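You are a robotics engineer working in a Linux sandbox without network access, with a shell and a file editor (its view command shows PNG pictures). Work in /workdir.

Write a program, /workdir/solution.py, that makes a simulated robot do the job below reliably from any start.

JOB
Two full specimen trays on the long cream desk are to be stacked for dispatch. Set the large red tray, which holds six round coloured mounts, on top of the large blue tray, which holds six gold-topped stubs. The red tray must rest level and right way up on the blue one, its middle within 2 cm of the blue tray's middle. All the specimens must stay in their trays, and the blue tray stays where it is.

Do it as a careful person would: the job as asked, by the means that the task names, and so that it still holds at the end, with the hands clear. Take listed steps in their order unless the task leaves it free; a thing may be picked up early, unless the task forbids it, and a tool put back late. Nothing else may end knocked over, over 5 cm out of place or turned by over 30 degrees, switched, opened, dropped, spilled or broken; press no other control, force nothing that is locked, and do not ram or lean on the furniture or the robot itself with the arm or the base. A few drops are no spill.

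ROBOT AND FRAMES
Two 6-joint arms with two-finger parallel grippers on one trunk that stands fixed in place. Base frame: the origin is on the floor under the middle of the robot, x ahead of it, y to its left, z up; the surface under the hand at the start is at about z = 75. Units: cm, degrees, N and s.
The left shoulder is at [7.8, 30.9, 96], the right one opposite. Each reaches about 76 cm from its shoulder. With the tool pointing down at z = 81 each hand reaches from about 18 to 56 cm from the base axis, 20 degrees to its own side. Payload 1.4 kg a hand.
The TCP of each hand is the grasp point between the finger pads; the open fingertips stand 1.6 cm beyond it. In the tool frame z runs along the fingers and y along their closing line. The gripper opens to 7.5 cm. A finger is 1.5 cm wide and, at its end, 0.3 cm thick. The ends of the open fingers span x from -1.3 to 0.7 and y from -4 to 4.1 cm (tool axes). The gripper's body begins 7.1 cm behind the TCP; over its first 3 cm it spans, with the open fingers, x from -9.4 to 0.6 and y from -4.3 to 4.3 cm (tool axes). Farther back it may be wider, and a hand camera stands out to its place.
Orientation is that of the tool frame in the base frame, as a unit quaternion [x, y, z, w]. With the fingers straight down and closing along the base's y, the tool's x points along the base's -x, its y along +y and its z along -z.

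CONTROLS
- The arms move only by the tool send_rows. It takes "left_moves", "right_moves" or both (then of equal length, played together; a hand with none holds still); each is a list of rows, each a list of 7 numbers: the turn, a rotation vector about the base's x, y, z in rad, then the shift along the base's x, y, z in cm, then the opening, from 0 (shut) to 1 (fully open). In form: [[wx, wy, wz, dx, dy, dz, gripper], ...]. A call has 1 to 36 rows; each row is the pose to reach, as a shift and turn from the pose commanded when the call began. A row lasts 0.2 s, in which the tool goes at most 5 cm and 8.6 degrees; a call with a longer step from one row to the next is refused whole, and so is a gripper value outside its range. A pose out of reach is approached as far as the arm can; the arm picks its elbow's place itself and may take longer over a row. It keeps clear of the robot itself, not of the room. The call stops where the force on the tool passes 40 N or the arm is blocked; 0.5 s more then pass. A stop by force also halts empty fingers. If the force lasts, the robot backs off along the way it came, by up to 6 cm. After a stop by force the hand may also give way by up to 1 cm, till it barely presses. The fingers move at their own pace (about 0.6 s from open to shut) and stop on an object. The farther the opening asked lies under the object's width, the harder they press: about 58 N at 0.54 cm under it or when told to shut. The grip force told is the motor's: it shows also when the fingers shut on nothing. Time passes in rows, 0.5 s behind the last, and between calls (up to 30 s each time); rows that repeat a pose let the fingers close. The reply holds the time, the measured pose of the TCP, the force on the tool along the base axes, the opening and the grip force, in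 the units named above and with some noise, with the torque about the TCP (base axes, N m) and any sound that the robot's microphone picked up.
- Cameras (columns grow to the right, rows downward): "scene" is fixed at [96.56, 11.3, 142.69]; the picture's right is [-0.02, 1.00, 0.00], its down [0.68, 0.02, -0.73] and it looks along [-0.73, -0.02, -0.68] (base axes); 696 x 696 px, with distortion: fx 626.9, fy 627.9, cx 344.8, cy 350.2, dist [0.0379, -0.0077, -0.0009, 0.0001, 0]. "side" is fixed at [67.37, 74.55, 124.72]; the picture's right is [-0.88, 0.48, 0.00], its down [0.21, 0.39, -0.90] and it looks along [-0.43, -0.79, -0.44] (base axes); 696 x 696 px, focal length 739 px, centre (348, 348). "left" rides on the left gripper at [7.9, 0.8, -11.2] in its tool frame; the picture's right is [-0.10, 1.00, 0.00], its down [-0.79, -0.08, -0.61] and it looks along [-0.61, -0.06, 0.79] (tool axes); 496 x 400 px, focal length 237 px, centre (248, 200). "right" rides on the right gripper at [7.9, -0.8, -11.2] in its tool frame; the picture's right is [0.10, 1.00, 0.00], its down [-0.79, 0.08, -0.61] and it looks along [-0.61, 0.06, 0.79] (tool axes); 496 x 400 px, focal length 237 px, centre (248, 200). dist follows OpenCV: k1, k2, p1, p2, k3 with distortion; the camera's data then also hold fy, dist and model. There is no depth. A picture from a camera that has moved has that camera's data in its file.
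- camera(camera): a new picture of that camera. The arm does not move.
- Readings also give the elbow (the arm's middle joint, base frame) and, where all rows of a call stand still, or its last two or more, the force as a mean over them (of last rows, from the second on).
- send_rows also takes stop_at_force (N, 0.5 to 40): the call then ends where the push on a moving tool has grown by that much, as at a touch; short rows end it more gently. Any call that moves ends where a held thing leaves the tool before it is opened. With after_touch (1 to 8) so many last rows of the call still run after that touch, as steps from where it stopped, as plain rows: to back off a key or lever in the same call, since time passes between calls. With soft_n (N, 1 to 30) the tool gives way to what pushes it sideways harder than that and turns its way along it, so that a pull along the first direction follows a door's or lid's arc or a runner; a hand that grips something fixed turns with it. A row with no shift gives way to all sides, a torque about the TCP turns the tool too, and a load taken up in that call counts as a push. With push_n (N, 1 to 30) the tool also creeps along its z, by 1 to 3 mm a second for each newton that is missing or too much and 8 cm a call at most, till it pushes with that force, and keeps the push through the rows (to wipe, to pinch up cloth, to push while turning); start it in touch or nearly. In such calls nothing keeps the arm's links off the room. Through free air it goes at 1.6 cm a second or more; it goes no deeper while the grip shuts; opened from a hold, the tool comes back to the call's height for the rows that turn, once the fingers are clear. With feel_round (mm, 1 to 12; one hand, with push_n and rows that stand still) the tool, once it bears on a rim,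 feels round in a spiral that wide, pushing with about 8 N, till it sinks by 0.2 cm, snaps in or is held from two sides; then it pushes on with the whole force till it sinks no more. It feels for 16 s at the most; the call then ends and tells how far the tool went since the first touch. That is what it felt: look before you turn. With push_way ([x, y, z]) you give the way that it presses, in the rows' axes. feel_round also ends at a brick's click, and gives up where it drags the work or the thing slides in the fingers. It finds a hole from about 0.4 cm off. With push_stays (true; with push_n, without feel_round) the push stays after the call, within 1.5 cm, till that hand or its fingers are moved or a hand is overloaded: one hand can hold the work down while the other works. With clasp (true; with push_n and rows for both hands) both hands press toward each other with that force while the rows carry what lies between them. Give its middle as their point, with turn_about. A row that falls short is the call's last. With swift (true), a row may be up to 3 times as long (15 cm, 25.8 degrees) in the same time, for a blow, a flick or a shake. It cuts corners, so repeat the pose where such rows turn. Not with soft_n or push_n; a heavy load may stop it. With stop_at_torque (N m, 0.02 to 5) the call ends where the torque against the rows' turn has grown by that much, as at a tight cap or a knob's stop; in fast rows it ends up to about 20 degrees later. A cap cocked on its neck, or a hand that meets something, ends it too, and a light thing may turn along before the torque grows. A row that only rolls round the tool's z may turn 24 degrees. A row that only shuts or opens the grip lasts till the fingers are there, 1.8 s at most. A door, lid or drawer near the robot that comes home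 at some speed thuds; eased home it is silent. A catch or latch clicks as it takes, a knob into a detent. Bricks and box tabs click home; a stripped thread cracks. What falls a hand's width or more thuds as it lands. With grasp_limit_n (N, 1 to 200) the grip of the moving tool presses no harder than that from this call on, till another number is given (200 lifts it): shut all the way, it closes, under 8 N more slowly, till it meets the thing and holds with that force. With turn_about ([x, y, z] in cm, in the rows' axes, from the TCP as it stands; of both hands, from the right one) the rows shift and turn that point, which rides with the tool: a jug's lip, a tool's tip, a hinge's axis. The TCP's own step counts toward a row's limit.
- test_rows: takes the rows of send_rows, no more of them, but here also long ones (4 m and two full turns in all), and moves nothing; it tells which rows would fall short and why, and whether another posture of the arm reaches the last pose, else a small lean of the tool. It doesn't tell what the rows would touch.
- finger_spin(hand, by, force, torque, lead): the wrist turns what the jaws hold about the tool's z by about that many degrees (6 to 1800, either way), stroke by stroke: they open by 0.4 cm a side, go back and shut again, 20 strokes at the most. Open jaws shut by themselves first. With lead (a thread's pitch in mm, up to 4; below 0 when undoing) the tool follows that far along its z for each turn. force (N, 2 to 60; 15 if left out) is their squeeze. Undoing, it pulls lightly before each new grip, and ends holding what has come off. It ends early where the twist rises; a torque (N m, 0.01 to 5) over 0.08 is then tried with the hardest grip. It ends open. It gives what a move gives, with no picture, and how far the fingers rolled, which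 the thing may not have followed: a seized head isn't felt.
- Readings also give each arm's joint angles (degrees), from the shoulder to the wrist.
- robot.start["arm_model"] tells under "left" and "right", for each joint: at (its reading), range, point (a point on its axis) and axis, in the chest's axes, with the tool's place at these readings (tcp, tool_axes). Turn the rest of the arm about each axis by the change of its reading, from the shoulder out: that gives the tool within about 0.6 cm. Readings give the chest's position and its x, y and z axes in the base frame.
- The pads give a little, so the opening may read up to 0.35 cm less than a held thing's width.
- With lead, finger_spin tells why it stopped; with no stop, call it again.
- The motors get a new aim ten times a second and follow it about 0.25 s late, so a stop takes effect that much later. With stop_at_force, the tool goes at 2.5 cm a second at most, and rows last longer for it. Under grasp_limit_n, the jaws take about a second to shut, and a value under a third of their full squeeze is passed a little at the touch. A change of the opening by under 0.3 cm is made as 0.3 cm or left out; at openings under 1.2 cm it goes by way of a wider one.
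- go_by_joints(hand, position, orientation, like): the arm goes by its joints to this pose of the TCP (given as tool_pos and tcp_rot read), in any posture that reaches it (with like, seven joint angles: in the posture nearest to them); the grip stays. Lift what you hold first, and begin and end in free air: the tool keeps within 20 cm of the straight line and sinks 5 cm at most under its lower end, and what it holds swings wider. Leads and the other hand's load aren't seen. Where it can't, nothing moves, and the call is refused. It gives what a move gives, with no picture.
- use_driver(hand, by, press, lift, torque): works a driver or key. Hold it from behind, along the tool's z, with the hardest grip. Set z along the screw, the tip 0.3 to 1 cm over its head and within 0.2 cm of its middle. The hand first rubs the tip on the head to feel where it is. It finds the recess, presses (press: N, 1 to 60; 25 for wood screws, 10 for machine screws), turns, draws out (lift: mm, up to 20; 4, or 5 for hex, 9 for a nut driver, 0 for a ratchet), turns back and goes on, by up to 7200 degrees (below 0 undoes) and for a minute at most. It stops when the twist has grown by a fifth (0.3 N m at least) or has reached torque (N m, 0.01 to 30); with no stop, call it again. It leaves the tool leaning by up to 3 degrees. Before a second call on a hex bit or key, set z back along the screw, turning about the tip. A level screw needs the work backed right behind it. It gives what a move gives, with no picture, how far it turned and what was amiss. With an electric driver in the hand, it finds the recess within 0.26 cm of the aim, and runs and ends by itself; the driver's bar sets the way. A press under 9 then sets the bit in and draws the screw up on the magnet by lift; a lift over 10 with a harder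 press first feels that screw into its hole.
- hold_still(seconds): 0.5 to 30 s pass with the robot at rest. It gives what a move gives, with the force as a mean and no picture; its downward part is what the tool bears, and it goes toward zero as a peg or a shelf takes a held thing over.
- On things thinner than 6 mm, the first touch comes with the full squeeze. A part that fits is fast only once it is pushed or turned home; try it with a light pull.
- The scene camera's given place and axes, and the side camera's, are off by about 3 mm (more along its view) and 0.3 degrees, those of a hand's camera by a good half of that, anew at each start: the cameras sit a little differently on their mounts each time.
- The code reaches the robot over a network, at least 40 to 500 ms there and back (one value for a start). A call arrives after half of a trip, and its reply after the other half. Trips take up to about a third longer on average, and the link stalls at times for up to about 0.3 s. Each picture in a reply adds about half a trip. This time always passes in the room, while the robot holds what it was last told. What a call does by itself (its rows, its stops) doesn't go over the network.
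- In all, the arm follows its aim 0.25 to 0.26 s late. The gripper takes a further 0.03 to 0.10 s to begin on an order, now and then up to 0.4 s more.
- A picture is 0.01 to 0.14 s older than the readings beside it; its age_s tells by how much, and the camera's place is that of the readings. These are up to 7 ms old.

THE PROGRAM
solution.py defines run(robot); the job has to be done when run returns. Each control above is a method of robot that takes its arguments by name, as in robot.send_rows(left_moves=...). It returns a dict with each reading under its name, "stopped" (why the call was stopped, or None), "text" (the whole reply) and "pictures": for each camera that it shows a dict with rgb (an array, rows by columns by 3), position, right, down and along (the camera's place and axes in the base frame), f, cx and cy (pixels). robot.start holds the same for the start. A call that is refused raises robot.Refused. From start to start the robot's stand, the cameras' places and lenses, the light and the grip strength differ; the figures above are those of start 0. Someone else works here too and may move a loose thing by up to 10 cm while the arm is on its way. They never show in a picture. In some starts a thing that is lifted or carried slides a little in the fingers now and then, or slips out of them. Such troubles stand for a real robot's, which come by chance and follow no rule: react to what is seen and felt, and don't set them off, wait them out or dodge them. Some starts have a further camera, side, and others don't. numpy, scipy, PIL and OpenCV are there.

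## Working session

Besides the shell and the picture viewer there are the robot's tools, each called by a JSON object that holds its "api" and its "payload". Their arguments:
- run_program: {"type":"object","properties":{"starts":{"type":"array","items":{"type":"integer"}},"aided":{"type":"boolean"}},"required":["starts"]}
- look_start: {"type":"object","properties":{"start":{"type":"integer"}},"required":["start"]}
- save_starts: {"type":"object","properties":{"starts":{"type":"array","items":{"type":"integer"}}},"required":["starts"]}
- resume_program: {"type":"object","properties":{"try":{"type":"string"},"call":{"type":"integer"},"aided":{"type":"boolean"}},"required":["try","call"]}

Start 0 reads:
time_s: 0.0
left_tool_pos: [28.11, 43.52, 96.95]
left_tcp_rot: [-0.004, 1.0, 0.007, 0.0]
left_contact_force: [0.1, 0.2, 0.2]
left_moment: [0.02, 0.04, -0.01]
left_opening: 7.5
left_grasp_force: 0.1
left_joint angles: [-26.7, 5.3, 0.0, 101.5, 72.9, 90.7, -26.2]
left_elbow: [9.99, 32.0, 122.3]
right_tool_pos: [32.13, -22.45, 99.92]
right_tcp_rot: [0.0, 1.0, 0.002, -0.007]
right_contact_force: [0.3, -1.0, -0.9]
right_moment: [-0.03, 0.03, 0.02]
right_opening: 7.5
right_grasp_force: 0.1
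right_joint angles: [13.6, 10.1, 0.0, 89.4, 81.3, 89.6, 13.6]
right_elbow: [12.39, -28.4, 122.01]
chest position: [0.0, -0.01, 96.0]
chest axes: [[1.0, 0.0, 0.0], [0.0, 1.0, 0.0], [0.0, 0.0, 1.0]]
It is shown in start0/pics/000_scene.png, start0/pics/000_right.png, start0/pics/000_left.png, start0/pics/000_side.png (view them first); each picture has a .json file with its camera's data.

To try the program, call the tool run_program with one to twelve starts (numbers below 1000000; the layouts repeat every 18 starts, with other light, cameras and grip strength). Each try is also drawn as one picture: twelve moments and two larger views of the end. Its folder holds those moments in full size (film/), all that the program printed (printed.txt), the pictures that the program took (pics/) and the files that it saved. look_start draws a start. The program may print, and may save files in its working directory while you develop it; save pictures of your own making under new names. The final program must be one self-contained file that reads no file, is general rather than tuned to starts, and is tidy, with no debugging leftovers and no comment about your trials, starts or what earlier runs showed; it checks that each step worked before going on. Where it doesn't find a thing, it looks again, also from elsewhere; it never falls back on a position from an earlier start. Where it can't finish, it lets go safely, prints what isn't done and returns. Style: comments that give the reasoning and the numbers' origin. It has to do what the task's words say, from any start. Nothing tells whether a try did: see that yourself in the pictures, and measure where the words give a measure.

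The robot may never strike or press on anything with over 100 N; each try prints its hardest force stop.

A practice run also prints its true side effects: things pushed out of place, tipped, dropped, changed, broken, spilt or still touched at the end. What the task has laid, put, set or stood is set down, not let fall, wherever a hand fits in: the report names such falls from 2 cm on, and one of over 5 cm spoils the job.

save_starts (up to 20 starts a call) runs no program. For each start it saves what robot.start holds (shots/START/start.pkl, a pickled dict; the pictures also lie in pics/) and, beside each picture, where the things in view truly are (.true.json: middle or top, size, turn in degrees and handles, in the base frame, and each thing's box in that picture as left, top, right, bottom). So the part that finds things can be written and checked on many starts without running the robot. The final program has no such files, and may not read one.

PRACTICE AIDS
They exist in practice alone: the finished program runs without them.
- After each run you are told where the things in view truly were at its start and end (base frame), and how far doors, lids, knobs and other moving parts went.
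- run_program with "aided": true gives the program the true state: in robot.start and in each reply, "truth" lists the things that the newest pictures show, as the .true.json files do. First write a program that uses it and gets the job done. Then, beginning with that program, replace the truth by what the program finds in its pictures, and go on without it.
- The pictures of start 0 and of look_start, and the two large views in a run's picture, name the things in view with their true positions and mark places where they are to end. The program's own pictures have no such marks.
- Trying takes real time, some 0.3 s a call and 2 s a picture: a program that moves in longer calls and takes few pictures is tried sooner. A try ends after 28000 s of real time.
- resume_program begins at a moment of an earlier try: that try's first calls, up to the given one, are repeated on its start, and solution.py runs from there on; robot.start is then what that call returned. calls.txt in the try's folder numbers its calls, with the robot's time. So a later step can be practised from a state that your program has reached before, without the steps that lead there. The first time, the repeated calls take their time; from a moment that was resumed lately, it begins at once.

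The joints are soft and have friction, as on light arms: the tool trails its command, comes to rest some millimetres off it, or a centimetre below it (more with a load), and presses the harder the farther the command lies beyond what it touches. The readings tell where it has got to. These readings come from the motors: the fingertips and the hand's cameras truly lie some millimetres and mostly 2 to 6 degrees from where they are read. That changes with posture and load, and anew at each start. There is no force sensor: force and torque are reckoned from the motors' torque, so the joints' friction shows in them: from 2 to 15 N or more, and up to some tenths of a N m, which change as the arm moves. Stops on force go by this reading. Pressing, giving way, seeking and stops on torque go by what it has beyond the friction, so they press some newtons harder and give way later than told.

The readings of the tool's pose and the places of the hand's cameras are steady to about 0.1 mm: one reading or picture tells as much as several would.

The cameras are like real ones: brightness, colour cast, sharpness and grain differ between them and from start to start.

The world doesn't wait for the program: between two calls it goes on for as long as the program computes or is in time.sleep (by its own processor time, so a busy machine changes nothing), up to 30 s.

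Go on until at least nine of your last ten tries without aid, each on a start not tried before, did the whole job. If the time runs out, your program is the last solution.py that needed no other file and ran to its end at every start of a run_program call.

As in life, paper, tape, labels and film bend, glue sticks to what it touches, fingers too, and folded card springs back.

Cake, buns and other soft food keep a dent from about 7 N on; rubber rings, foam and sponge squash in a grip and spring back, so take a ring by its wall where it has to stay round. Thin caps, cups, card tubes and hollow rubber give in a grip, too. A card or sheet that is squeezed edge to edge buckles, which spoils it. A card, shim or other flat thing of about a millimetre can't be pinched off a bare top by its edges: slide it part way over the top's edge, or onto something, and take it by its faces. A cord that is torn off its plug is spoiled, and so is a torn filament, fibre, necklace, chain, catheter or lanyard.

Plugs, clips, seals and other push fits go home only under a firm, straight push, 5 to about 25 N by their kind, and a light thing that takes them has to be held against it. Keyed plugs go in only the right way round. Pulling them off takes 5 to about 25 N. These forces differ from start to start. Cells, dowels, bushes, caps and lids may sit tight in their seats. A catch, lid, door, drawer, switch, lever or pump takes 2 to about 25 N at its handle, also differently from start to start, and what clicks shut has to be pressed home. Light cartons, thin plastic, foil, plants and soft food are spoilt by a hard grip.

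```bash
cd /workdir; ls -laR . | head -50; cat start0/pics/*.json; python3 -c "import cv2, numpy, scipy, sys; print(cv2.__version__, numpy.__version__, scipy.__version__, sys.version)"; nproc
```

```text
.:
total 16
drwxr-xr-x  4 agent agent 4096 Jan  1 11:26 .
drwxr-xr-x 22 root  root  4096 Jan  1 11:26 ..
drwxr-xr-x  2 agent agent 4096 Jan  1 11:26 pics
drwxr-xr-x  3 agent agent 4096 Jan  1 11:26 start0

./pics:
total 8
drwxr-xr-x 2 agent agent 4096 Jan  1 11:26 .
drwxr-xr-x 4 agent agent 4096 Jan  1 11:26 ..

./start0:
total 12
drwxr-xr-x 3 agent agent 4096 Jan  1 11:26 .
drwxr-xr-x 4 agent agent 4096 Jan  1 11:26 ..
drwxr-xr-x 2 agent agent 4096 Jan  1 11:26 pics

./start0/pics:
total 1928
drwxr-xr-x 2 agent agent   4096 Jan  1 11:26 .
drwxr-xr-x 3 agent agent   4096 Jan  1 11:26 ..
-rw-r--r-- 1 agent agent    195 Jan  1  1970 000_left.json
-rw-r--r-- 1 agent agent 265403 Jan  1  1970 000_left.png
-rw-r--r-- 1 agent agent    197 Jan  1  1970 000_right.json
-rw-r--r-- 1 agent agent 274410 Jan  1  1970 000_right.png
-rw-r--r-- 1 agent agent    274 Jan  1  1970 000_scene.json
-rw-r--r-- 1 agent agent 712686 Jan  1  1970 000_scene.png
-rw-r--r-- 1 agent agent    196 Jan  1  1970 000_side.json
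-rw-r--r-- 1 agent agent 692499 Jan  1  1970 000_side.png
{"position": [20.34, 44.04, 108.07], "right": [0.0894, 0.9959, 0.0161], "down": [0.7871, -0.0805, 0.6115], "along": [0.6103, -0.042, -0.791], "f": 237.0, "cx": 248.0, "cy": 200.0, "age_s": 0.081}{"position": [24.41, -23.29, 111.23], "right": [-0.0986, 0.9951, 0.0066], "down": [0.7958, 0.0749, 0.6009], "along": [0.5975, 0.0646, -0.7993], "f": 237.0, "cx": 248.0, "cy": 200.0, "age_s": 0.077}{"position": [96.56, 11.3, 142.69], "right": [-0.0243, 0.9997, 0.0], "down": [0.6825, 0.0166, -0.7307], "along": [-0.7305, -0.0177, -0.6827], "f": 626.9, "cx": 344.8, "cy": 350.2, "fy": 627.9, "dist": [0.0379, -0.0077, -0.0009, 0.0001, 0], "model": "radial", "age_s": 0.082}{"position": [67.37, 74.55, 124.72], "right": [-0.8765, 0.4814, 0.0], "down": [0.2118, 0.3856, -0.8981], "along": [-0.4323, -0.7871, -0.4399], "f": 738.9, "cx": 348.0, "cy": 348.0, "age_s": 0.081}4.12.0 2.3.5 1.16.1 3.13.15 (main, Aug  5 2026, 12:25:43) [GCC 15.3.0]
2
```

View /workdir/start0/pics/000_scene.png

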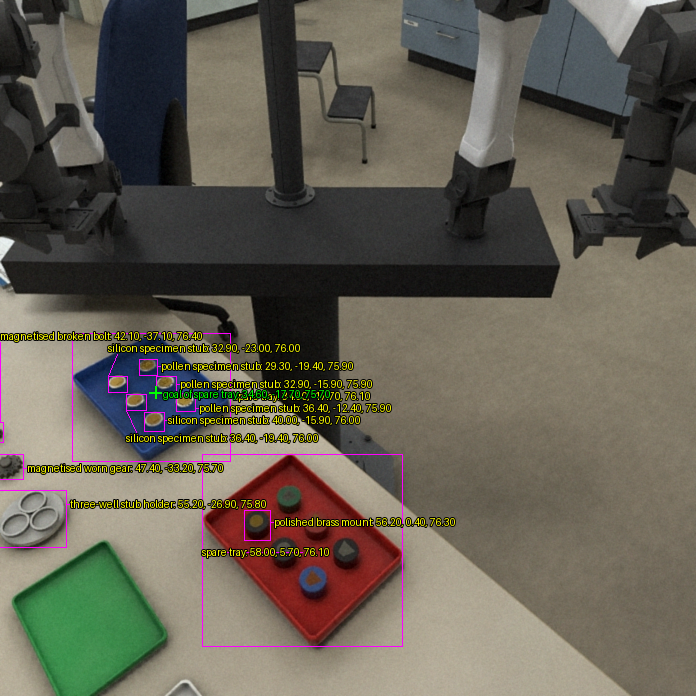

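View /workdir/start0/pics/000_right.png

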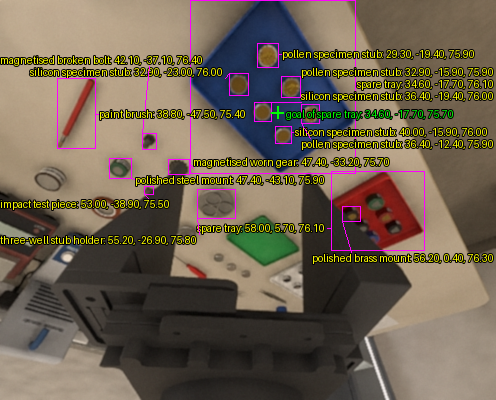

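View /workdir/start0/pics/000_left.png

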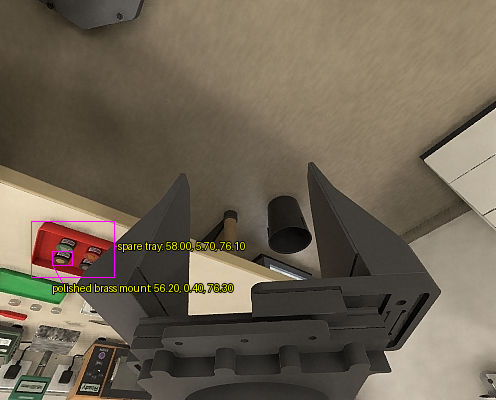

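View /workdir/start0/pics/000_side.png

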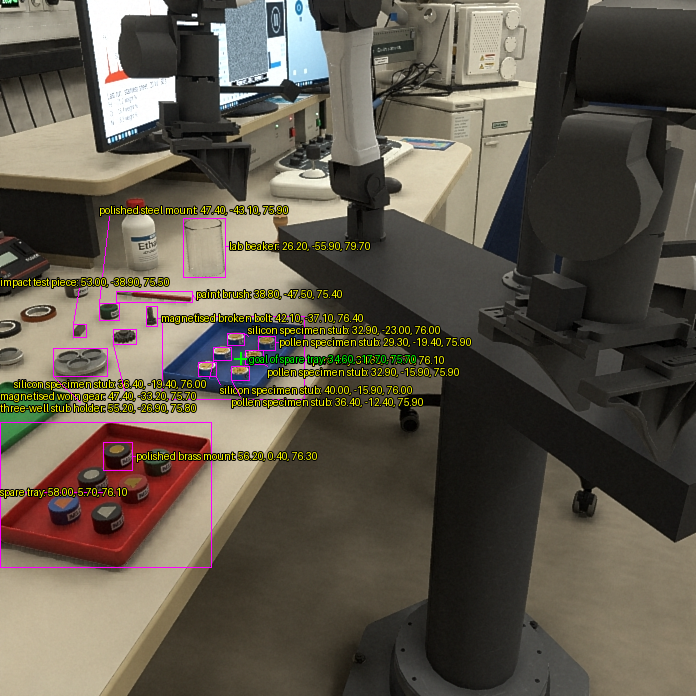

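{"api": "save_starts", "payload": {"starts": [0,1,2,3,4,5,6,7,8,9,10,11,12,13,14,15,16,17]}}

```text
shots/0: start.pkl, pics/000_scene.true.json, pics/000_right.true.json, pics/000_left.true.json, pics/000_side.true.json
shots/1: start.pkl, pics/000_scene.true.json, pics/000_right.true.json, pics/000_left.true.json, pics/000_side.true.json
shots/2: start.pkl, pics/000_scene.true.json, pics/000_right.true.json, pics/000_left.true.json, pics/000_side.true.json
shots/3: start.pkl, pics/000_scene.true.json, pics/000_right.true.json, pics/000_left.true.json, pics/000_side.true.json
shots/4: start.pkl, pics/000_scene.true.json, pics/000_right.true.json, pics/000_left.true.json, pics/000_side.true.json
shots/5: start.pkl, pics/000_scene.true.json, pics/000_right.true.json, pics/000_left.true.json, pics/000_side.true.json
shots/6: start.pkl, pics/000_scene.true.json, pics/000_right.true.json, pics/000_left.true.json, pics/000_side.true.json
shots/7: start.pkl, pics/000_scene.true.json, pics/000_right.true.json, pics/000_left.true.json, pics/000_side.true.json
shots/8: start.pkl, pics/000_scene.true.json, pics/000_right.true.json, pics/000_left.true.json, pics/000_side.true.json
shots/9: start.pkl, pics/000_scene.true.json, pics/000_right.true.json, pics/000_left.true.json, pics/000_side.true.json
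shots/10: start.pkl, pics/000_scene.true.json, pics/000_right.true.json, pics/000_left.true.json, pics/000_side.true.json
shots/11: start.pkl, pics/000_scene.true.json, pics/000_right.true.json, pics/000_left.true.json, pics/000_side.true.json
shots/12: start.pkl, pics/000_scene.true.json, pics/000_right.true.json, pics/000_left.true.json, pics/000_side.true.json
shots/13: start.pkl, pics/000_scene.true.json, pics/000_right.true.json, pics/000_left.true.json, pics/000_side.true.json
shots/14: start.pkl, pics/000_scene.true.json, pics/000_right.true.json, pics/000_left.true.json, pics/000_side.true.json
shots/15: start.pkl, pics/000_scene.true.json, pics/000_right.true.json, pics/000_left.true.json, pics/000_side.true.json
shots/16: start.pkl, pics/000_scene.true.json, pics/000_right.true.json, pics/000_left.true.json, pics/000_side.true.json
shots/17: start.pkl, pics/000_scene.true.json, pics/000_right.true.json, pics/000_left.true.json, pics/000_side.true.json
```

```bash
cd /workdir; ls -R shots/0; cat shots/0/pics/000_scene.true.json; python3 -c "
import pickle
s=pickle.load(open('shots/0/start.pkl','rb'))
for k,v in s.items():
    if k=='pictures':
        for c,p in v.items(): print(c,{a:(b if a!='rgb' else b.shape) for a,b in p.items()})
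    else: print(k,':',v)
"
```

```text
shots/0:
pics
start.pkl

shots/0/pics:
000_left.json
000_left.png
000_left.true.json
000_right.json
000_right.png
000_right.true.json
000_scene.json
000_scene.png
000_scene.true.json
000_side.json
000_side.png
000_side.true.json
{"time_s": 0.0, "things": [{"name": "spare tray", "centre": [58.0, 5.7, 76.1], "size": [20.0, 14.0, 2.2], "yaw": -135.0, "tilt": 0, "foot_top_z": [75.0, 77.2], "box": [202, 454, 402, 646]}, {"name": "spare tray", "centre": [34.6, -17.7, 76.1], "size": [20.0, 14.0, 2.2], "yaw": -135.0, "tilt": 0, "foot_top_z": [75.0, 77.2], "box": [72, 333, 230, 461]}, {"name": "silicon specimen stub", "centre": [32.9, -23.0, 76.0], "size": [2.5, 2.5, 1.1], "yaw": -135.0, "tilt": 0, "foot_top_z": [75.4, 76.5], "box": [108, 376, 127, 392]}, {"name": "pollen specimen stub", "centre": [29.3, -19.4, 75.9], "size": [2.5, 2.5, 1.0], "yaw": -135.0, "tilt": 0, "foot_top_z": [75.4, 76.4], "box": [139, 359, 157, 375]}, {"name": "silicon specimen stub", "centre": [36.4, -19.4, 76.0], "size": [2.5, 2.5, 1.1], "yaw": -135.0, "tilt": 0, "foot_top_z": [75.4, 76.5], "box": [126, 394, 146, 410]}, {"name": "pollen specimen stub", "centre": [32.9, -15.9, 75.9], "size": [2.5, 2.5, 1.0], "yaw": -135.0, "tilt": 0, "foot_top_z": [75.4, 76.4], "box": [156, 376, 176, 393]}, {"name": "silicon specimen stub", "centre": [40.0, -15.9, 76.0], "size": [2.5, 2.5, 1.1], "yaw": -135.0, "tilt": 0, "foot_top_z": [75.4, 76.5], "box": [144, 412, 164, 431]}, {"name": "pollen specimen stub", "centre": [36.4, -12.4, 75.9], "size": [2.5, 2.5, 1.0], "yaw": -135.0, "tilt": 0, "foot_top_z": [75.4, 76.4], "box": [176, 393, 195, 411]}, {"name": "magnetised broken bolt", "centre": [42.1, -37.1, 76.4], "size": [1.6, 1.9, 2.8], "yaw": -135.0, "tilt": 0, "foot_top_z": [75.0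, 77.8], "box": [-8, 422, 3, 442]}, {"name": "magnetised worn gear", "centre": [47.4, -33.2, 75.7], "size": [3.4, 3.4, 1.4], "yaw": -115.0, "tilt": 0, "foot_top_z": [75.0, 76.4], "box": [-8, 454, 23, 479]}, {"name": "three-well stub holder", "centre": [55.2, -26.9, 75.8], "size": [7.4, 7.4, 1.6], "yaw": -135.0, "tilt": 0, "foot_top_z": [75.0, 76.6], "box": [-2, 490, 66, 547]}, {"name": "polished steel mount", "centre": [47.4, -43.1, 75.9], "size": [3.0, 2.9, 1.8], "yaw": -135.0, "tilt": 0, "foot_top_z": [75.0, 76.8]}, {"name": "paint brush", "centre": [38.8, -47.5, 75.4], "size": [0.9, 14.0, 0.9], "yaw": -131.0, "tilt": 23, "foot_top_z": [74.8, 76.0]}, {"name": "impact test piece", "centre": [53.0, -38.9, 75.5], "size": [2.7, 1.0, 1.0], "yaw": -120.0, "tilt": 0, "foot_top_z": [75.0, 76.0]}, {"name": "lab beaker", "centre": [26.2, -55.9, 79.7], "size": [7.5, 7.1, 9.5], "yaw": -135.0, "tilt": 0, "foot_top_z": [75.0, 84.5]}, {"name": "polished brass mount", "centre": [56.2, 0.4, 76.3], "size": [3.0, 2.9, 1.8], "yaw": -135.0, "tilt": 0, "foot_top_z": [75.4, 77.2], "box": [244, 510, 270, 540]}]}stopped : None
text : time_s: 0.0
left_tool_pos: [28.11, 43.52, 96.95]
left_tcp_rot: [-0.004, 1.0, 0.007, 0.0]
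left_contact_force: [0.1, 0.2, 0.2]
left_moment: [0.02, 0.04, -0.01]
left_opening: 7.5
left_grasp_force: 0.1
left_joint angles: [-26.7, 5.3, 0.0, 101.5, 72.9, 90.7, -26.2]
left_elbow: [9.99, 32.0, 122.3]
right_tool_pos: [32.13, -22.45, 99.92]
right_tcp_rot: [0.0, 1.0, 0.002, -0.007]
right_contact_force: [0.3, -1.0, -0.9]
right_moment: [-0.03, 0.03, 0.02]
right_opening: 7.5
right_grasp_force: 0.1
right_joint angles: [13.6, 10.1, 0.0, 89.4, 81.3, 89.6, 13.6]
right_elbow: [12.39, -28.4, 122.01]
chest position: [0.0, -0.01, 96.0]
chest axes: [[1.0, 0.0, 0.0], [0.0, 1.0, 0.0], [0.0, 0.0, 1.0]]
time_s : 0.0
left_tool_pos : [28.11, 43.52, 96.95]
left_tcp_rot : [-0.004, 1.0, 0.007, 0.0]
left_contact_force : [0.1, 0.2, 0.2]
left_moment : [0.02, 0.04, -0.01]
left_opening : 7.5
left_grasp_force : 0.1
left_joint angles : [-26.7, 5.3, 0.0, 101.5, 72.9, 90.7, -26.2]
left_elbow : [9.99, 32.0, 122.3]
right_tool_pos : [32.13, -22.45, 99.92]
right_tcp_rot : [0.0, 1.0, 0.002, -0.007]
right_contact_force : [0.3, -1.0, -0.9]
right_moment : [-0.03, 0.03, 0.02]
right_opening : 7.5
right_grasp_force : 0.1
right_joint angles : [13.6, 10.1, 0.0, 89.4, 81.3, 89.6, 13.6]
right_elbow : [12.39, -28.4, 122.01]
chest position : [0.0, -0.01, 96.0]
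chest axes : [[1.0, 0.0, 0.0], [0.0, 1.0, 0.0], [0.0, 0.0, 1.0]]
scene {'position': array([ 96.56,  11.3 , 142.69]), 'right': array([-0.0243,  0.9997,  0.    ]), 'down': array([ 0.6825,  0.0166, -0.7307]), 'along': array([-0.7305, -0.0177, -0.6827]), 'f': 626.9, 'cx': 344.8, 'cy': 350.2, 'fy': 627.9, 'dist': array([ 0.0379, -0.0077, -0.0009,  0.0001,  0.    ]), 'model': 'radial', 'age_s': 0.082, 'rgb': (696, 696, 3)}
right {'position': array([ 24.41, -23.29, 111.23]), 'right': array([-0.0986,  0.9951,  0.0066]), 'down': array([0.7958, 0.0749, 0.6009]), 'along': array([ 0.5975,  0.0646, -0.7993]), 'f': 237.0, 'cx': 248.0, 'cy': 200.0, 'age_s': 0.077, 'rgb': (400, 496, 3)}
left {'position': array([ 20.34,  44.04, 108.07]), 'right': array([0.0894, 0.9959, 0.0161]), 'down': array([ 0.7871, -0.0805,  0.6115]), 'along': array([ 0.6103, -0.042 , -0.791 ]), 'f': 237.0, 'cx': 248.0, 'cy': 200.0, 'age_s': 0.081, 'rgb': (400, 496, 3)}
side {'position': array([ 67.37,  74.55, 124.72]), 'right': array([-0.8765,  0.4814,  0.    ]), 'down': array([ 0.2118,  0.3856, -0.8981]), 'along': array([-0.4323, -0.7871, -0.4399]), 'f': 738.9, 'cx': 348.0, 'cy': 348.0, 'age_s': 0.081, 'rgb': (696, 696, 3)}
arm_model : {'left': {'at': [-26.66, 5.27, 0.0, 101.5, 72.85, 90.72, -26.25], 'range': [[-148.0, 173.0], [-88.0, 118.0], [0.0, 0.0], [2.0, 175.0], [-88.0, 88.0], [2.0, 178.0], [-118.0, 118.0]], 'point': [[6.0, 30.0, -4.09], [7.79, 30.9, 0.0], [7.79, 30.9, 0.0], [9.96, 31.98, 26.29], [32.47, 43.29, 24.96], [36.04, 45.08, 17.59], [32.51, 43.36, 14.04]], 'axis': [[0.0, 0.0, -1.0], [-0.4487, 0.8937, 0.0], [0.0, 0.0, 0.0], [-0.4487, 0.8937, 0.0], [-0.4487, 0.8937, 0.0], [0.8937, 0.4487, 0.0066], [-0.0002, -0.0142, 0.9999]], 'slides': [False, False, False, False, False, False, False], 'tcp': [28.11, 43.52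, 0.94], 'tool_axes': [[-1.0, -0.0072, -0.0003], [-0.0072, 0.9999, 0.0142], [0.0002, 0.0142, -0.9999]]}, 'right': {'at': [13.65, 10.07, 0.0, 89.39, 81.3, 89.59, 13.62], 'range': [[-148.0, 173.0], [-88.0, 118.0], [0.0, 0.0], [2.0, 175.0], [-88.0, 88.0], [2.0, 178.0], [-118.0, 118.0]], 'point': [[6.0, -30.0, -4.09], [7.94, -29.53, 0.0], [7.94, -29.53, 0.0], [12.43, -28.44, 25.99], [36.87, -22.5, 27.88], [40.61, -21.59, 20.43], [36.72, -22.51, 16.96]], 'axis': [[0.0, 0.0, 1.0], [-0.236, 0.9718, 0.0], [0.0, 0.0, 0.0], [-0.236, 0.9718, 0.0], [-0.236, 0.9718, 0.0], [-0.9717, -0.236, 0.0133], [-0.0146, 0.0038, -0.9999]], 'slides': [False, False, False, False, False, False, False], 'tcp': [32.13, -22.46, 3.92], 'tool_axes': [[-0.9999, -0.0005, 0.0146], [-0.0005, 1.0, 0.0038], [-0.0146, 0.0038, -0.9999]]}}
```

```bash
cd /workdir; python3 -c "
import pickle, json, glob
import numpy as np, cv2
ims=[]
for i in range(18):
    s=pickle.load(open(f'shots/{i}/start.pkl','rb'))
    t={}
    for f in glob.glob(f'shots/{i}/pics/*.true.json'):
        for th in json.load(open(f))['things']:
            if 'tray' in th['name']: t[tuple(th['centre'])]=(th['name'],th['centre'],th['size'],th['yaw'])
    print(i, list(s['pictures']), s['left_tool_pos'], s['right_tool_pos'], s['chest position'], np.round(s['pictures']['scene']['position'],0), s['pictures']['scene']['f'])
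    for v in t.values(): print('    ',v)
    im=s['pictures']['scene']['rgb'][...,::-1].copy()
    cv2.putText(im,str(i),(10,40),0,1.3,(0,255,255),3)
    ims.append(im)
for k in range(2):
    g=np.vstack([np.hstack([cv2.resize(x,(560,560),interpolation=cv2.INTER_AREA) for x in ims[9*k+3*r:9*k+3*r+3]]) for r in range(3)])
    cv2.imwrite(f'pics/grid{k}.png',g)
"
```

```text
0 ['scene', 'right', 'left', 'side'] [28.11, 43.52, 96.95] [32.13, -22.45, 99.92] [0.0, -0.01, 96.0] [ 97.  11. 143.] 626.9
     ('spare tray', [58.0, 5.7, 76.1], [20.0, 14.0, 2.2], -135.0)
     ('spare tray', [34.6, -17.7, 76.1], [20.0, 14.0, 2.2], -135.0)
1 ['scene', 'right', 'left', 'side'] [34.87, 18.82, 96.68] [35.97, -16.28, 95.21] [-0.02, -0.0, 96.0] [ 97.   5. 145.] 846.5
     ('spare tray', [58.0, 12.7, 76.1], [20.0, 14.0, 2.2], -135.0)
     ('spare tray', [34.6, -10.6, 76.1], [20.0, 14.0, 2.2], -135.0)
2 ['scene', 'right', 'left', 'side'] [32.95, 21.39, 96.45] [36.84, -13.25, 92.86] [-0.01, 0.0, 96.02] [ 99.  16. 138.] 840.0
     ('spare tray', [54.4, 16.3, 76.1], [20.0, 14.0, 2.2], -135.0)
     ('spare tray', [31.1, -7.1, 76.1], [20.0, 14.0, 2.2], -135.0)
3 ['scene', 'right', 'left', 'side'] [31.26, 12.04, 95.01] [29.49, -15.69, 98.23] [0.02, -0.01, 96.0] [ 91. -35. 139.] 793.8
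     ('spare tray', [58.0, 5.7, 76.1], [20.0, 14.0, 2.2], -135.0)
     ('spare tray', [34.6, -17.7, 76.1], [20.0, 14.0, 2.2], -135.0)
4 ['scene', 'right', 'left', 'side'] [36.61, 14.57, 92.92] [31.77, -10.21, 92.99] [0.01, -0.02, 95.99] [ 95. -25. 142.] 829.3
     ('spare tray', [58.0, 12.7, 76.1], [20.0, 14.0, 2.2], -135.0)
     ('spare tray', [34.6, -10.6, 76.1], [20.0, 14.0, 2.2], -135.0)
5 ['scene', 'right', 'left', 'side'] [35.77, 23.18, 92.85] [26.51, -6.0, 100.34] [-0.0, 0.01, 96.0] [ 96.  31. 136.] 776.5
     ('spare tray', [54.4, 16.3, 76.1], [20.0, 14.0, 2.2], -135.0)
     ('spare tray', [31.1, -7.1, 76.1], [20.0, 14.0, 2.2], -135.0)
6 ['scene', 'right', 'left', 'side'] [37.16, 12.73, 92.87] [27.89, -18.27, 101.71] [0.01, -0.01, 95.99] [105. -14. 135.] 859.9
     ('spare tray', [58.0, 5.7, 76.1], [20.0, 14.0, 2.2], -135.0)
     ('spare tray', [34.6, -17.7, 76.1], [20.0, 14.0, 2.2], -135.0)
7 ['scene', 'right', 'left', 'side'] [36.19, 15.58, 92.91] [29.72, -15.09, 98.76] [-0.01, 0.01, 96.0] [106.  18. 132.] 861.9
     ('spare tray', [58.0, 12.7, 76.1], [20.0, 14.0, 2.2], -135.0)
     ('spare tray', [34.6, -10.6, 76.1], [20.0, 14.0, 2.2], -135.0)
8 ['scene', 'right', 'left', 'side'] [32.24, 22.79, 97.93] [31.01, -12.37, 97.0] [0.01, -0.01, 96.01] [ 88.  45. 135.] 745.9
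     ('spare tray', [54.4, 16.3, 76.1], [20.0, 14.0, 2.2], -135.0)
     ('spare tray', [31.1, -7.1, 76.1], [20.0, 14.0, 2.2], -135.0)
9 ['scene', 'right', 'left', 'side'] [37.36, 13.29, 93.03] [29.99, -14.52, 101.05] [0.01, -0.0, 96.0] [ 96. -37. 134.] 797.1
     ('spare tray', [58.0, 5.7, 76.1], [20.0, 14.0, 2.2], -135.0)
     ('spare tray', [34.7, -17.7, 76.1], [20.0, 14.0, 2.2], -135.0)
10 ['scene', 'right', 'left', 'side'] [35.7, 16.3, 92.9] [37.18, -13.0, 92.88] [0.0, -0.0, 96.01] [123. -51. 150.] 929.9
     ('spare tray', [58.0, 12.7, 76.1], [20.0, 14.0, 2.2], -135.0)
     ('spare tray', [34.6, -10.6, 76.1], [20.0, 14.0, 2.2], -135.0)
11 ['scene', 'right', 'left', 'side'] [34.26, 19.39, 95.11] [32.2, -8.3, 92.93] [-0.01, -0.02, 96.0] [100. -87. 198.] 929.9
     ('spare tray', [54.4, 16.3, 76.1], [20.0, 14.0, 2.2], -135.0)
     ('spare tray', [31.1, -7.1, 76.1], [20.0, 14.0, 2.2], -135.0)
12 ['scene', 'right', 'left', 'side'] [25.89, 46.75, 99.44] [31.35, -11.29, 95.24] [-0.01, -0.0, 96.01] [100.  15. 135.] 647.8
     ('spare tray', [58.0, 12.7, 76.1], [20.0, 14.0, 2.2], -135.0)
     ('spare tray', [34.7, -10.6, 76.1], [20.0, 14.0, 2.2], -135.0)
13 ['scene', 'right', 'left', 'side'] [24.34, 48.36, 98.06] [32.34, -8.59, 96.32] [-0.0, 0.01, 96.0] [ 80.  19. 153.] 686.1
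     ('spare tray', [54.4, 16.3, 76.1], [20.0, 14.0, 2.2], -135.0)
     ('spare tray', [31.1, -7.1, 76.1], [20.0, 14.0, 2.2], -135.0)
14 ['scene', 'right', 'left', 'side'] [29.99, 14.75, 97.38] [35.76, -16.64, 95.53] [0.02, -0.01, 96.0] [101.  55. 171.] 929.9
     ('spare tray', [58.0, 12.7, 76.1], [20.0, 14.0, 2.2], -135.0)
     ('spare tray', [34.6, -10.6, 76.1], [20.0, 14.0, 2.2], -135.0)
15 ['scene', 'right', 'left', 'side'] [33.13, 21.92, 97.35] [36.42, -15.21, 92.88] [0.0, 0.0, 96.0] [102.   3. 137.] 897.8
     ('spare tray', [54.4, 16.3, 76.1], [20.0, 14.0, 2.2], -135.0)
     ('spare tray', [31.1, -7.1, 76.1], [20.0, 14.0, 2.2], -135.0)
16 ['scene', 'right', 'left', 'side'] [29.76, 15.0, 96.78] [31.77, -9.82, 92.89] [0.02, 0.01, 96.0] [ 72. -61. 179.] 929.9
     ('spare tray', [58.0, 12.7, 76.1], [20.0, 14.0, 2.2], -135.0)
     ('spare tray', [34.6, -10.6, 76.1], [20.0, 14.0, 2.2], -135.0)
17 ['scene', 'right', 'left', 'side'] [28.46, 17.75, 99.17] [37.04, -13.34, 92.88] [-0.0, -0.0, 96.01] [ 87.  35. 144.] 709.3
     ('spare tray', [54.4, 16.3, 76.1], [20.0, 14.0, 2.2], -135.0)
     ('spare tray', [31.1, -7.1, 76.1], [20.0, 14.0, 2.2], -135.0)
```

View /workdir/pics/grid0.png

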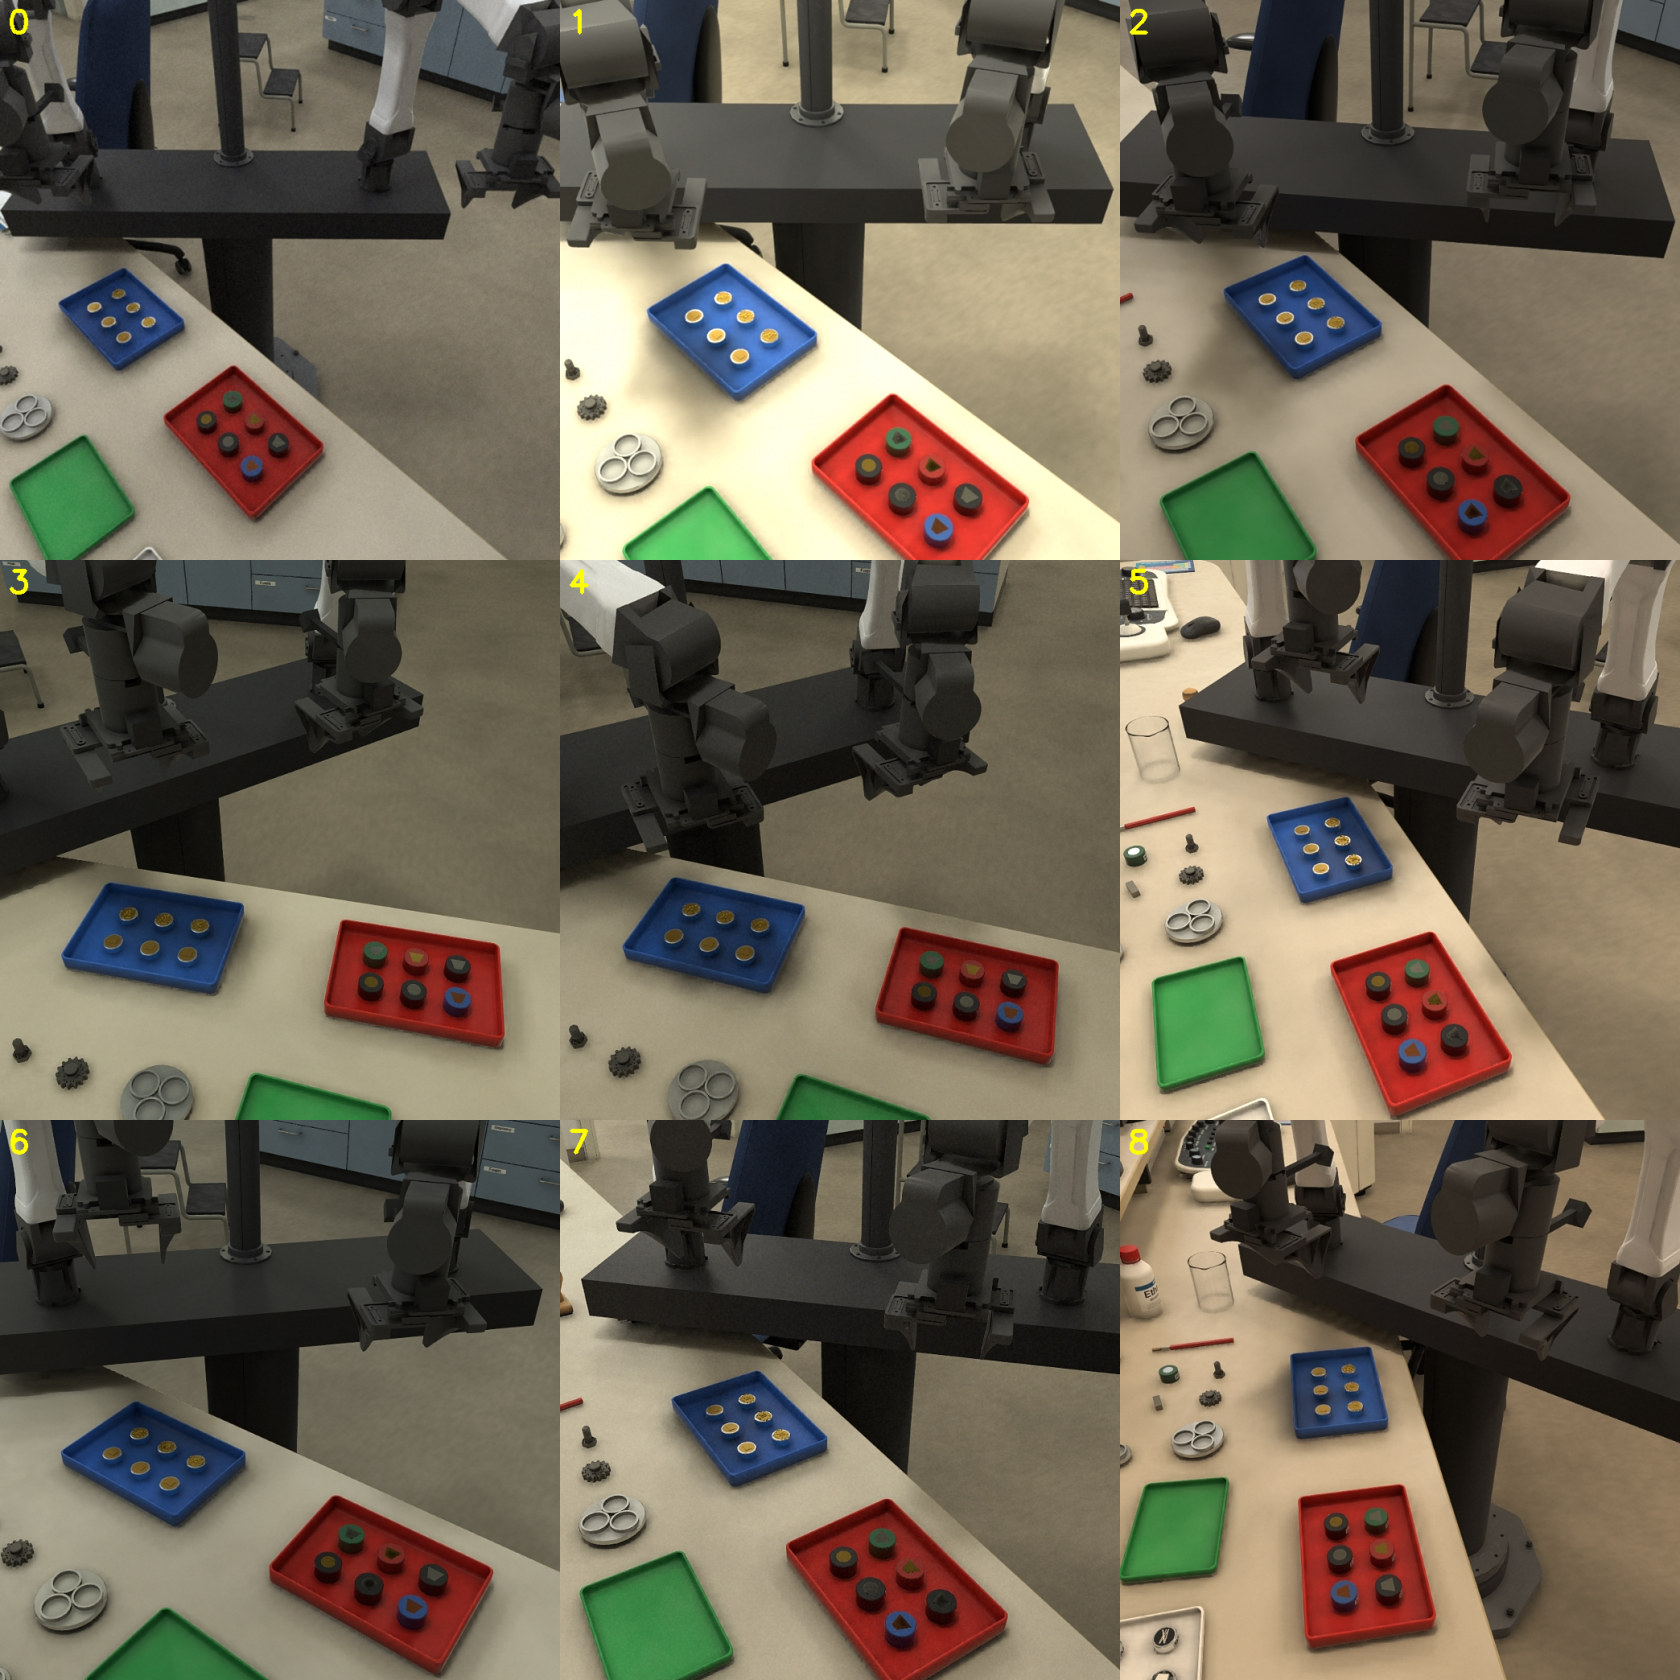

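View /workdir/pics/grid1.png

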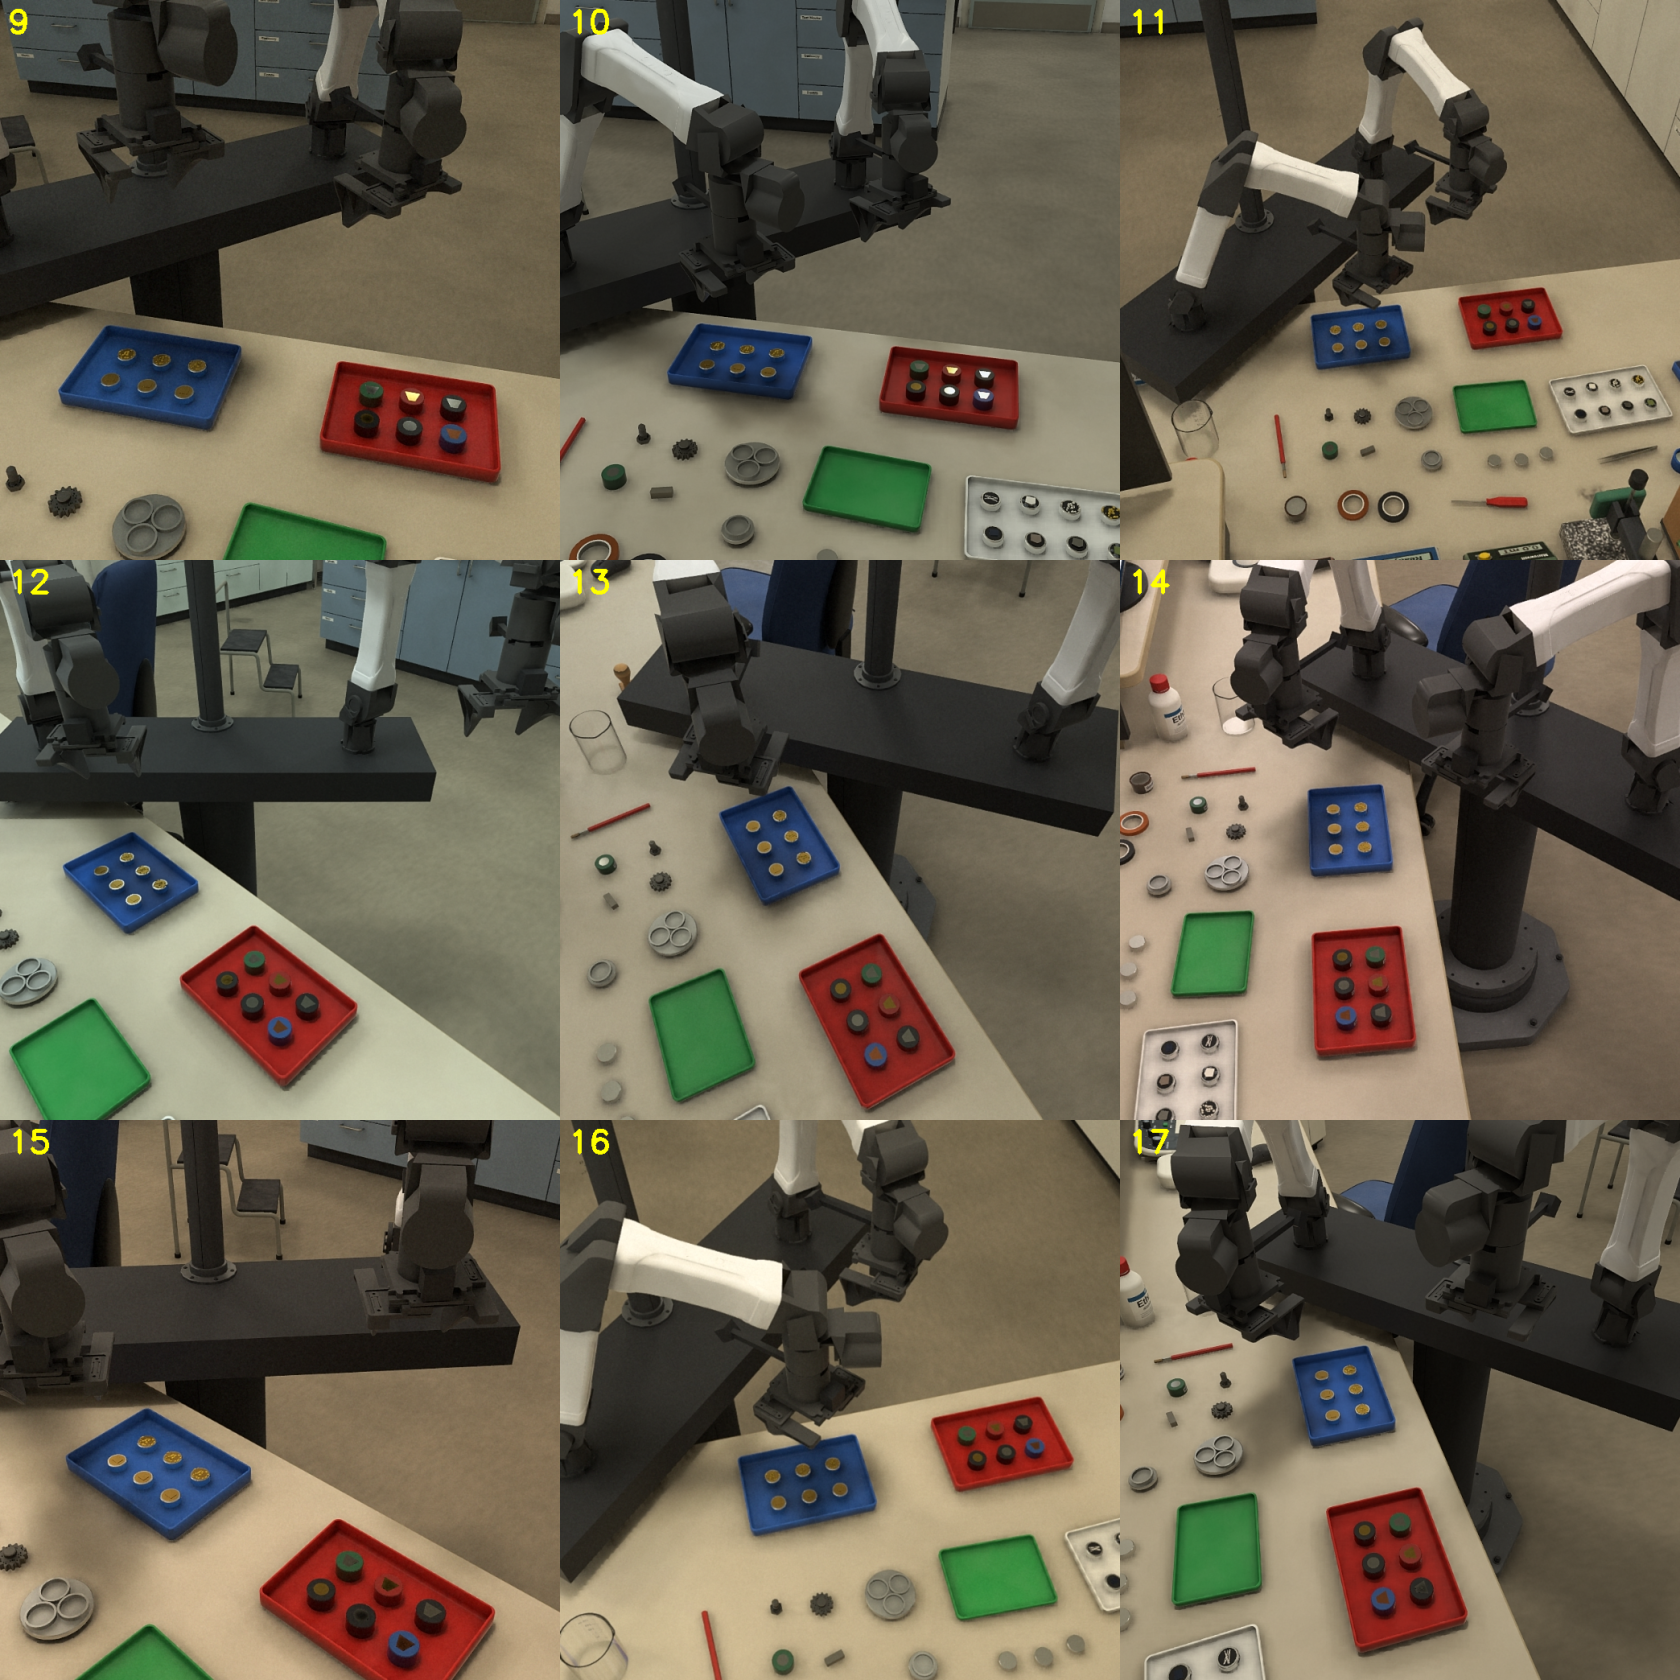

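```bash
cd /workdir; cat > util.py <<'E'
import pickle, json, glob
import numpy as np, cv2
def load(i): return pickle.load(open(f'shots/{i}/start.pkl','rb'))
def truth(i,cam='scene'):
    return json.load(open(f'shots/{i}/pics/000_{cam}.true.json'))['things']
E
python3 -c "
from util import *
tiles=[]
for i,cam,k in [(0,'side',0),(7,'scene',0),(7,'scene',1),(3,'side',0),(6,'scene',0),(1,'right',1)]:
    s=load(i); t=[x for x in truth(i,cam) if x['name']=='spare tray']
    t.sort(key=lambda x:-x['centre'][0])
    b=t[k].get('box'); im=s['pictures'][cam]['rgb']
    if b is None: continue
    cx,cy=(b[0]+b[2])//2,(b[1]+b[3])//2; r=max(b[2]-b[0],b[3]-b[1])//2+8
    im=cv2.copyMakeBorder(im,300,300,300,300,0)
    c=im[cy-r+300:cy+r+300,cx-r+300:cx+r+300,::-1]
    c=(255*(c/255.)**0.75).astype(np.uint8)
    tiles.append(cv2.resize(c,(640,640),interpolation=cv2.INTER_CUBIC))
while len(tiles)<6: tiles.append(tiles[0]*0)
cv2.imwrite('pics/zoom.png',np.vstack([np.hstack(tiles[:3]),np.hstack(tiles[3:])]))
ims=[]
for i in range(18):
    s=load(i); ims.append(cv2.resize(s['pictures']['side']['rgb'][...,::-1],(330,330),interpolation=cv2.INTER_AREA)); print(i,s['pictures']['side']['position'],s['pictures']['side']['f'],s['pictures']['left']['f'],s['pictures']['right']['f'], [k for k in s['pictures']['left']], s['pictures']['scene'].get('dist'), s['pictures']['scene'].get('model'))
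cv2.imwrite('pics/grid2.png',np.vstack([np.hstack(ims[6*r:6*r+6]) for r in range(3)]))
"
```

```text
0 [ 67.37  74.55 124.72] 738.9 237.0 237.0 ['position', 'right', 'down', 'along', 'f', 'cx', 'cy', 'age_s', 'rgb'] [ 0.0379 -0.0077 -0.0009  0.0001  0.    ] radial
1 [  0.23  67.03 117.12] 674.8 237.0 237.0 ['position', 'right', 'down', 'along', 'f', 'cx', 'cy', 'age_s', 'rgb'] [ 0.0379 -0.0077 -0.0009  0.0001  0.    ] radial
2 [ 50.84 -66.31 122.92] 754.5 237.0 237.0 ['position', 'right', 'down', 'along', 'f', 'cx', 'cy', 'age_s', 'rgb'] [ 0.0379 -0.0077 -0.0009  0.0001  0.    ] radial
3 [  7.51 -70.72 111.25] 950.8 237.0 237.0 ['position', 'right', 'down', 'along', 'f', 'cx', 'cy', 'age_s', 'rgb'] [ 0.0379 -0.0077 -0.0009  0.0001  0.    ] radial
4 [112.37  88.52 109.44] 956.1 237.0 237.0 ['position', 'right', 'down', 'along', 'f', 'cx', 'cy', 'age_s', 'rgb'] [ 0.0379 -0.0077 -0.0009  0.0001  0.    ] radial
5 [145.37 -20.77 109.21] 956.1 237.0 237.0 ['position', 'right', 'down', 'along', 'f', 'cx', 'cy', 'age_s', 'rgb'] [ 0.0379 -0.0077 -0.0009  0.0001  0.    ] radial
6 [104.18  88.03 112.67] 956.1 237.0 237.0 ['position', 'right', 'down', 'along', 'f', 'cx', 'cy', 'age_s', 'rgb'] [ 0.0379 -0.0077 -0.0009  0.0001  0.    ] radial
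7 [  6.25  70.34 113.64] 674.1 237.0 237.0 ['position', 'right', 'down', 'along', 'f', 'cx', 'cy', 'age_s', 'rgb'] [ 0.0379 -0.0077 -0.0009  0.0001  0.    ] radial
8 [104.9  -12.69 123.66] 817.6 237.0 237.0 ['position', 'right', 'down', 'along', 'f', 'cx', 'cy', 'age_s', 'rgb'] [ 0.0379 -0.0077 -0.0009  0.0001  0.    ] radial
9 [111.51  23.05 109.68] 956.1 237.0 237.0 ['position', 'right', 'down', 'along', 'f', 'cx', 'cy', 'age_s', 'rgb'] [ 0.0379 -0.0077 -0.0009  0.0001  0.    ] radial
10 [115.33   9.89 113.61] 950.7 237.0 237.0 ['position', 'right', 'down', 'along', 'f', 'cx', 'cy', 'age_s', 'rgb'] [ 0.0379 -0.0077 -0.0009  0.0001  0.    ] radial
11 [  1.22  71.76 116.42] 668.3 237.0 237.0 ['position', 'right', 'down', 'along', 'f', 'cx', 'cy', 'age_s', 'rgb'] [ 0.0379 -0.0077 -0.0009  0.0001  0.    ] radial
12 [111.32  86.05 133.4 ] 956.1 237.0 237.0 ['position', 'right', 'down', 'along', 'f', 'cx', 'cy', 'age_s', 'rgb'] [ 0.0379 -0.0077 -0.0009  0.0001  0.    ] radial
13 [118.81  80.46 117.92] 956.1 237.0 237.0 ['position', 'right', 'down', 'along', 'f', 'cx', 'cy', 'age_s', 'rgb'] [ 0.0379 -0.0077 -0.0009  0.0001  0.    ] radial
14 [ 92.06  58.95 106.74] 956.1 237.0 237.0 ['position', 'right', 'down', 'along', 'f', 'cx', 'cy', 'age_s', 'rgb'] [ 0.0379 -0.0077 -0.0009  0.0001  0.    ] radial
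15 [ 10.76 106.54 137.61] 956.1 237.0 237.0 ['position', 'right', 'down', 'along', 'f', 'cx', 'cy', 'age_s', 'rgb'] [ 0.0379 -0.0077 -0.0009  0.0001  0.    ] radial
16 [113.47   6.58 114.74] 908.0 237.0 237.0 ['position', 'right', 'down', 'along', 'f', 'cx', 'cy', 'age_s', 'rgb'] [ 0.0379 -0.0077 -0.0009  0.0001  0.    ] radial
17 [ 97.76 -40.96 110.02] 781.6 237.0 237.0 ['position', 'right', 'down', 'along', 'f', 'cx', 'cy', 'age_s', 'rgb'] [ 0.0379 -0.0077 -0.0009  0.0001  0.    ] radial
```

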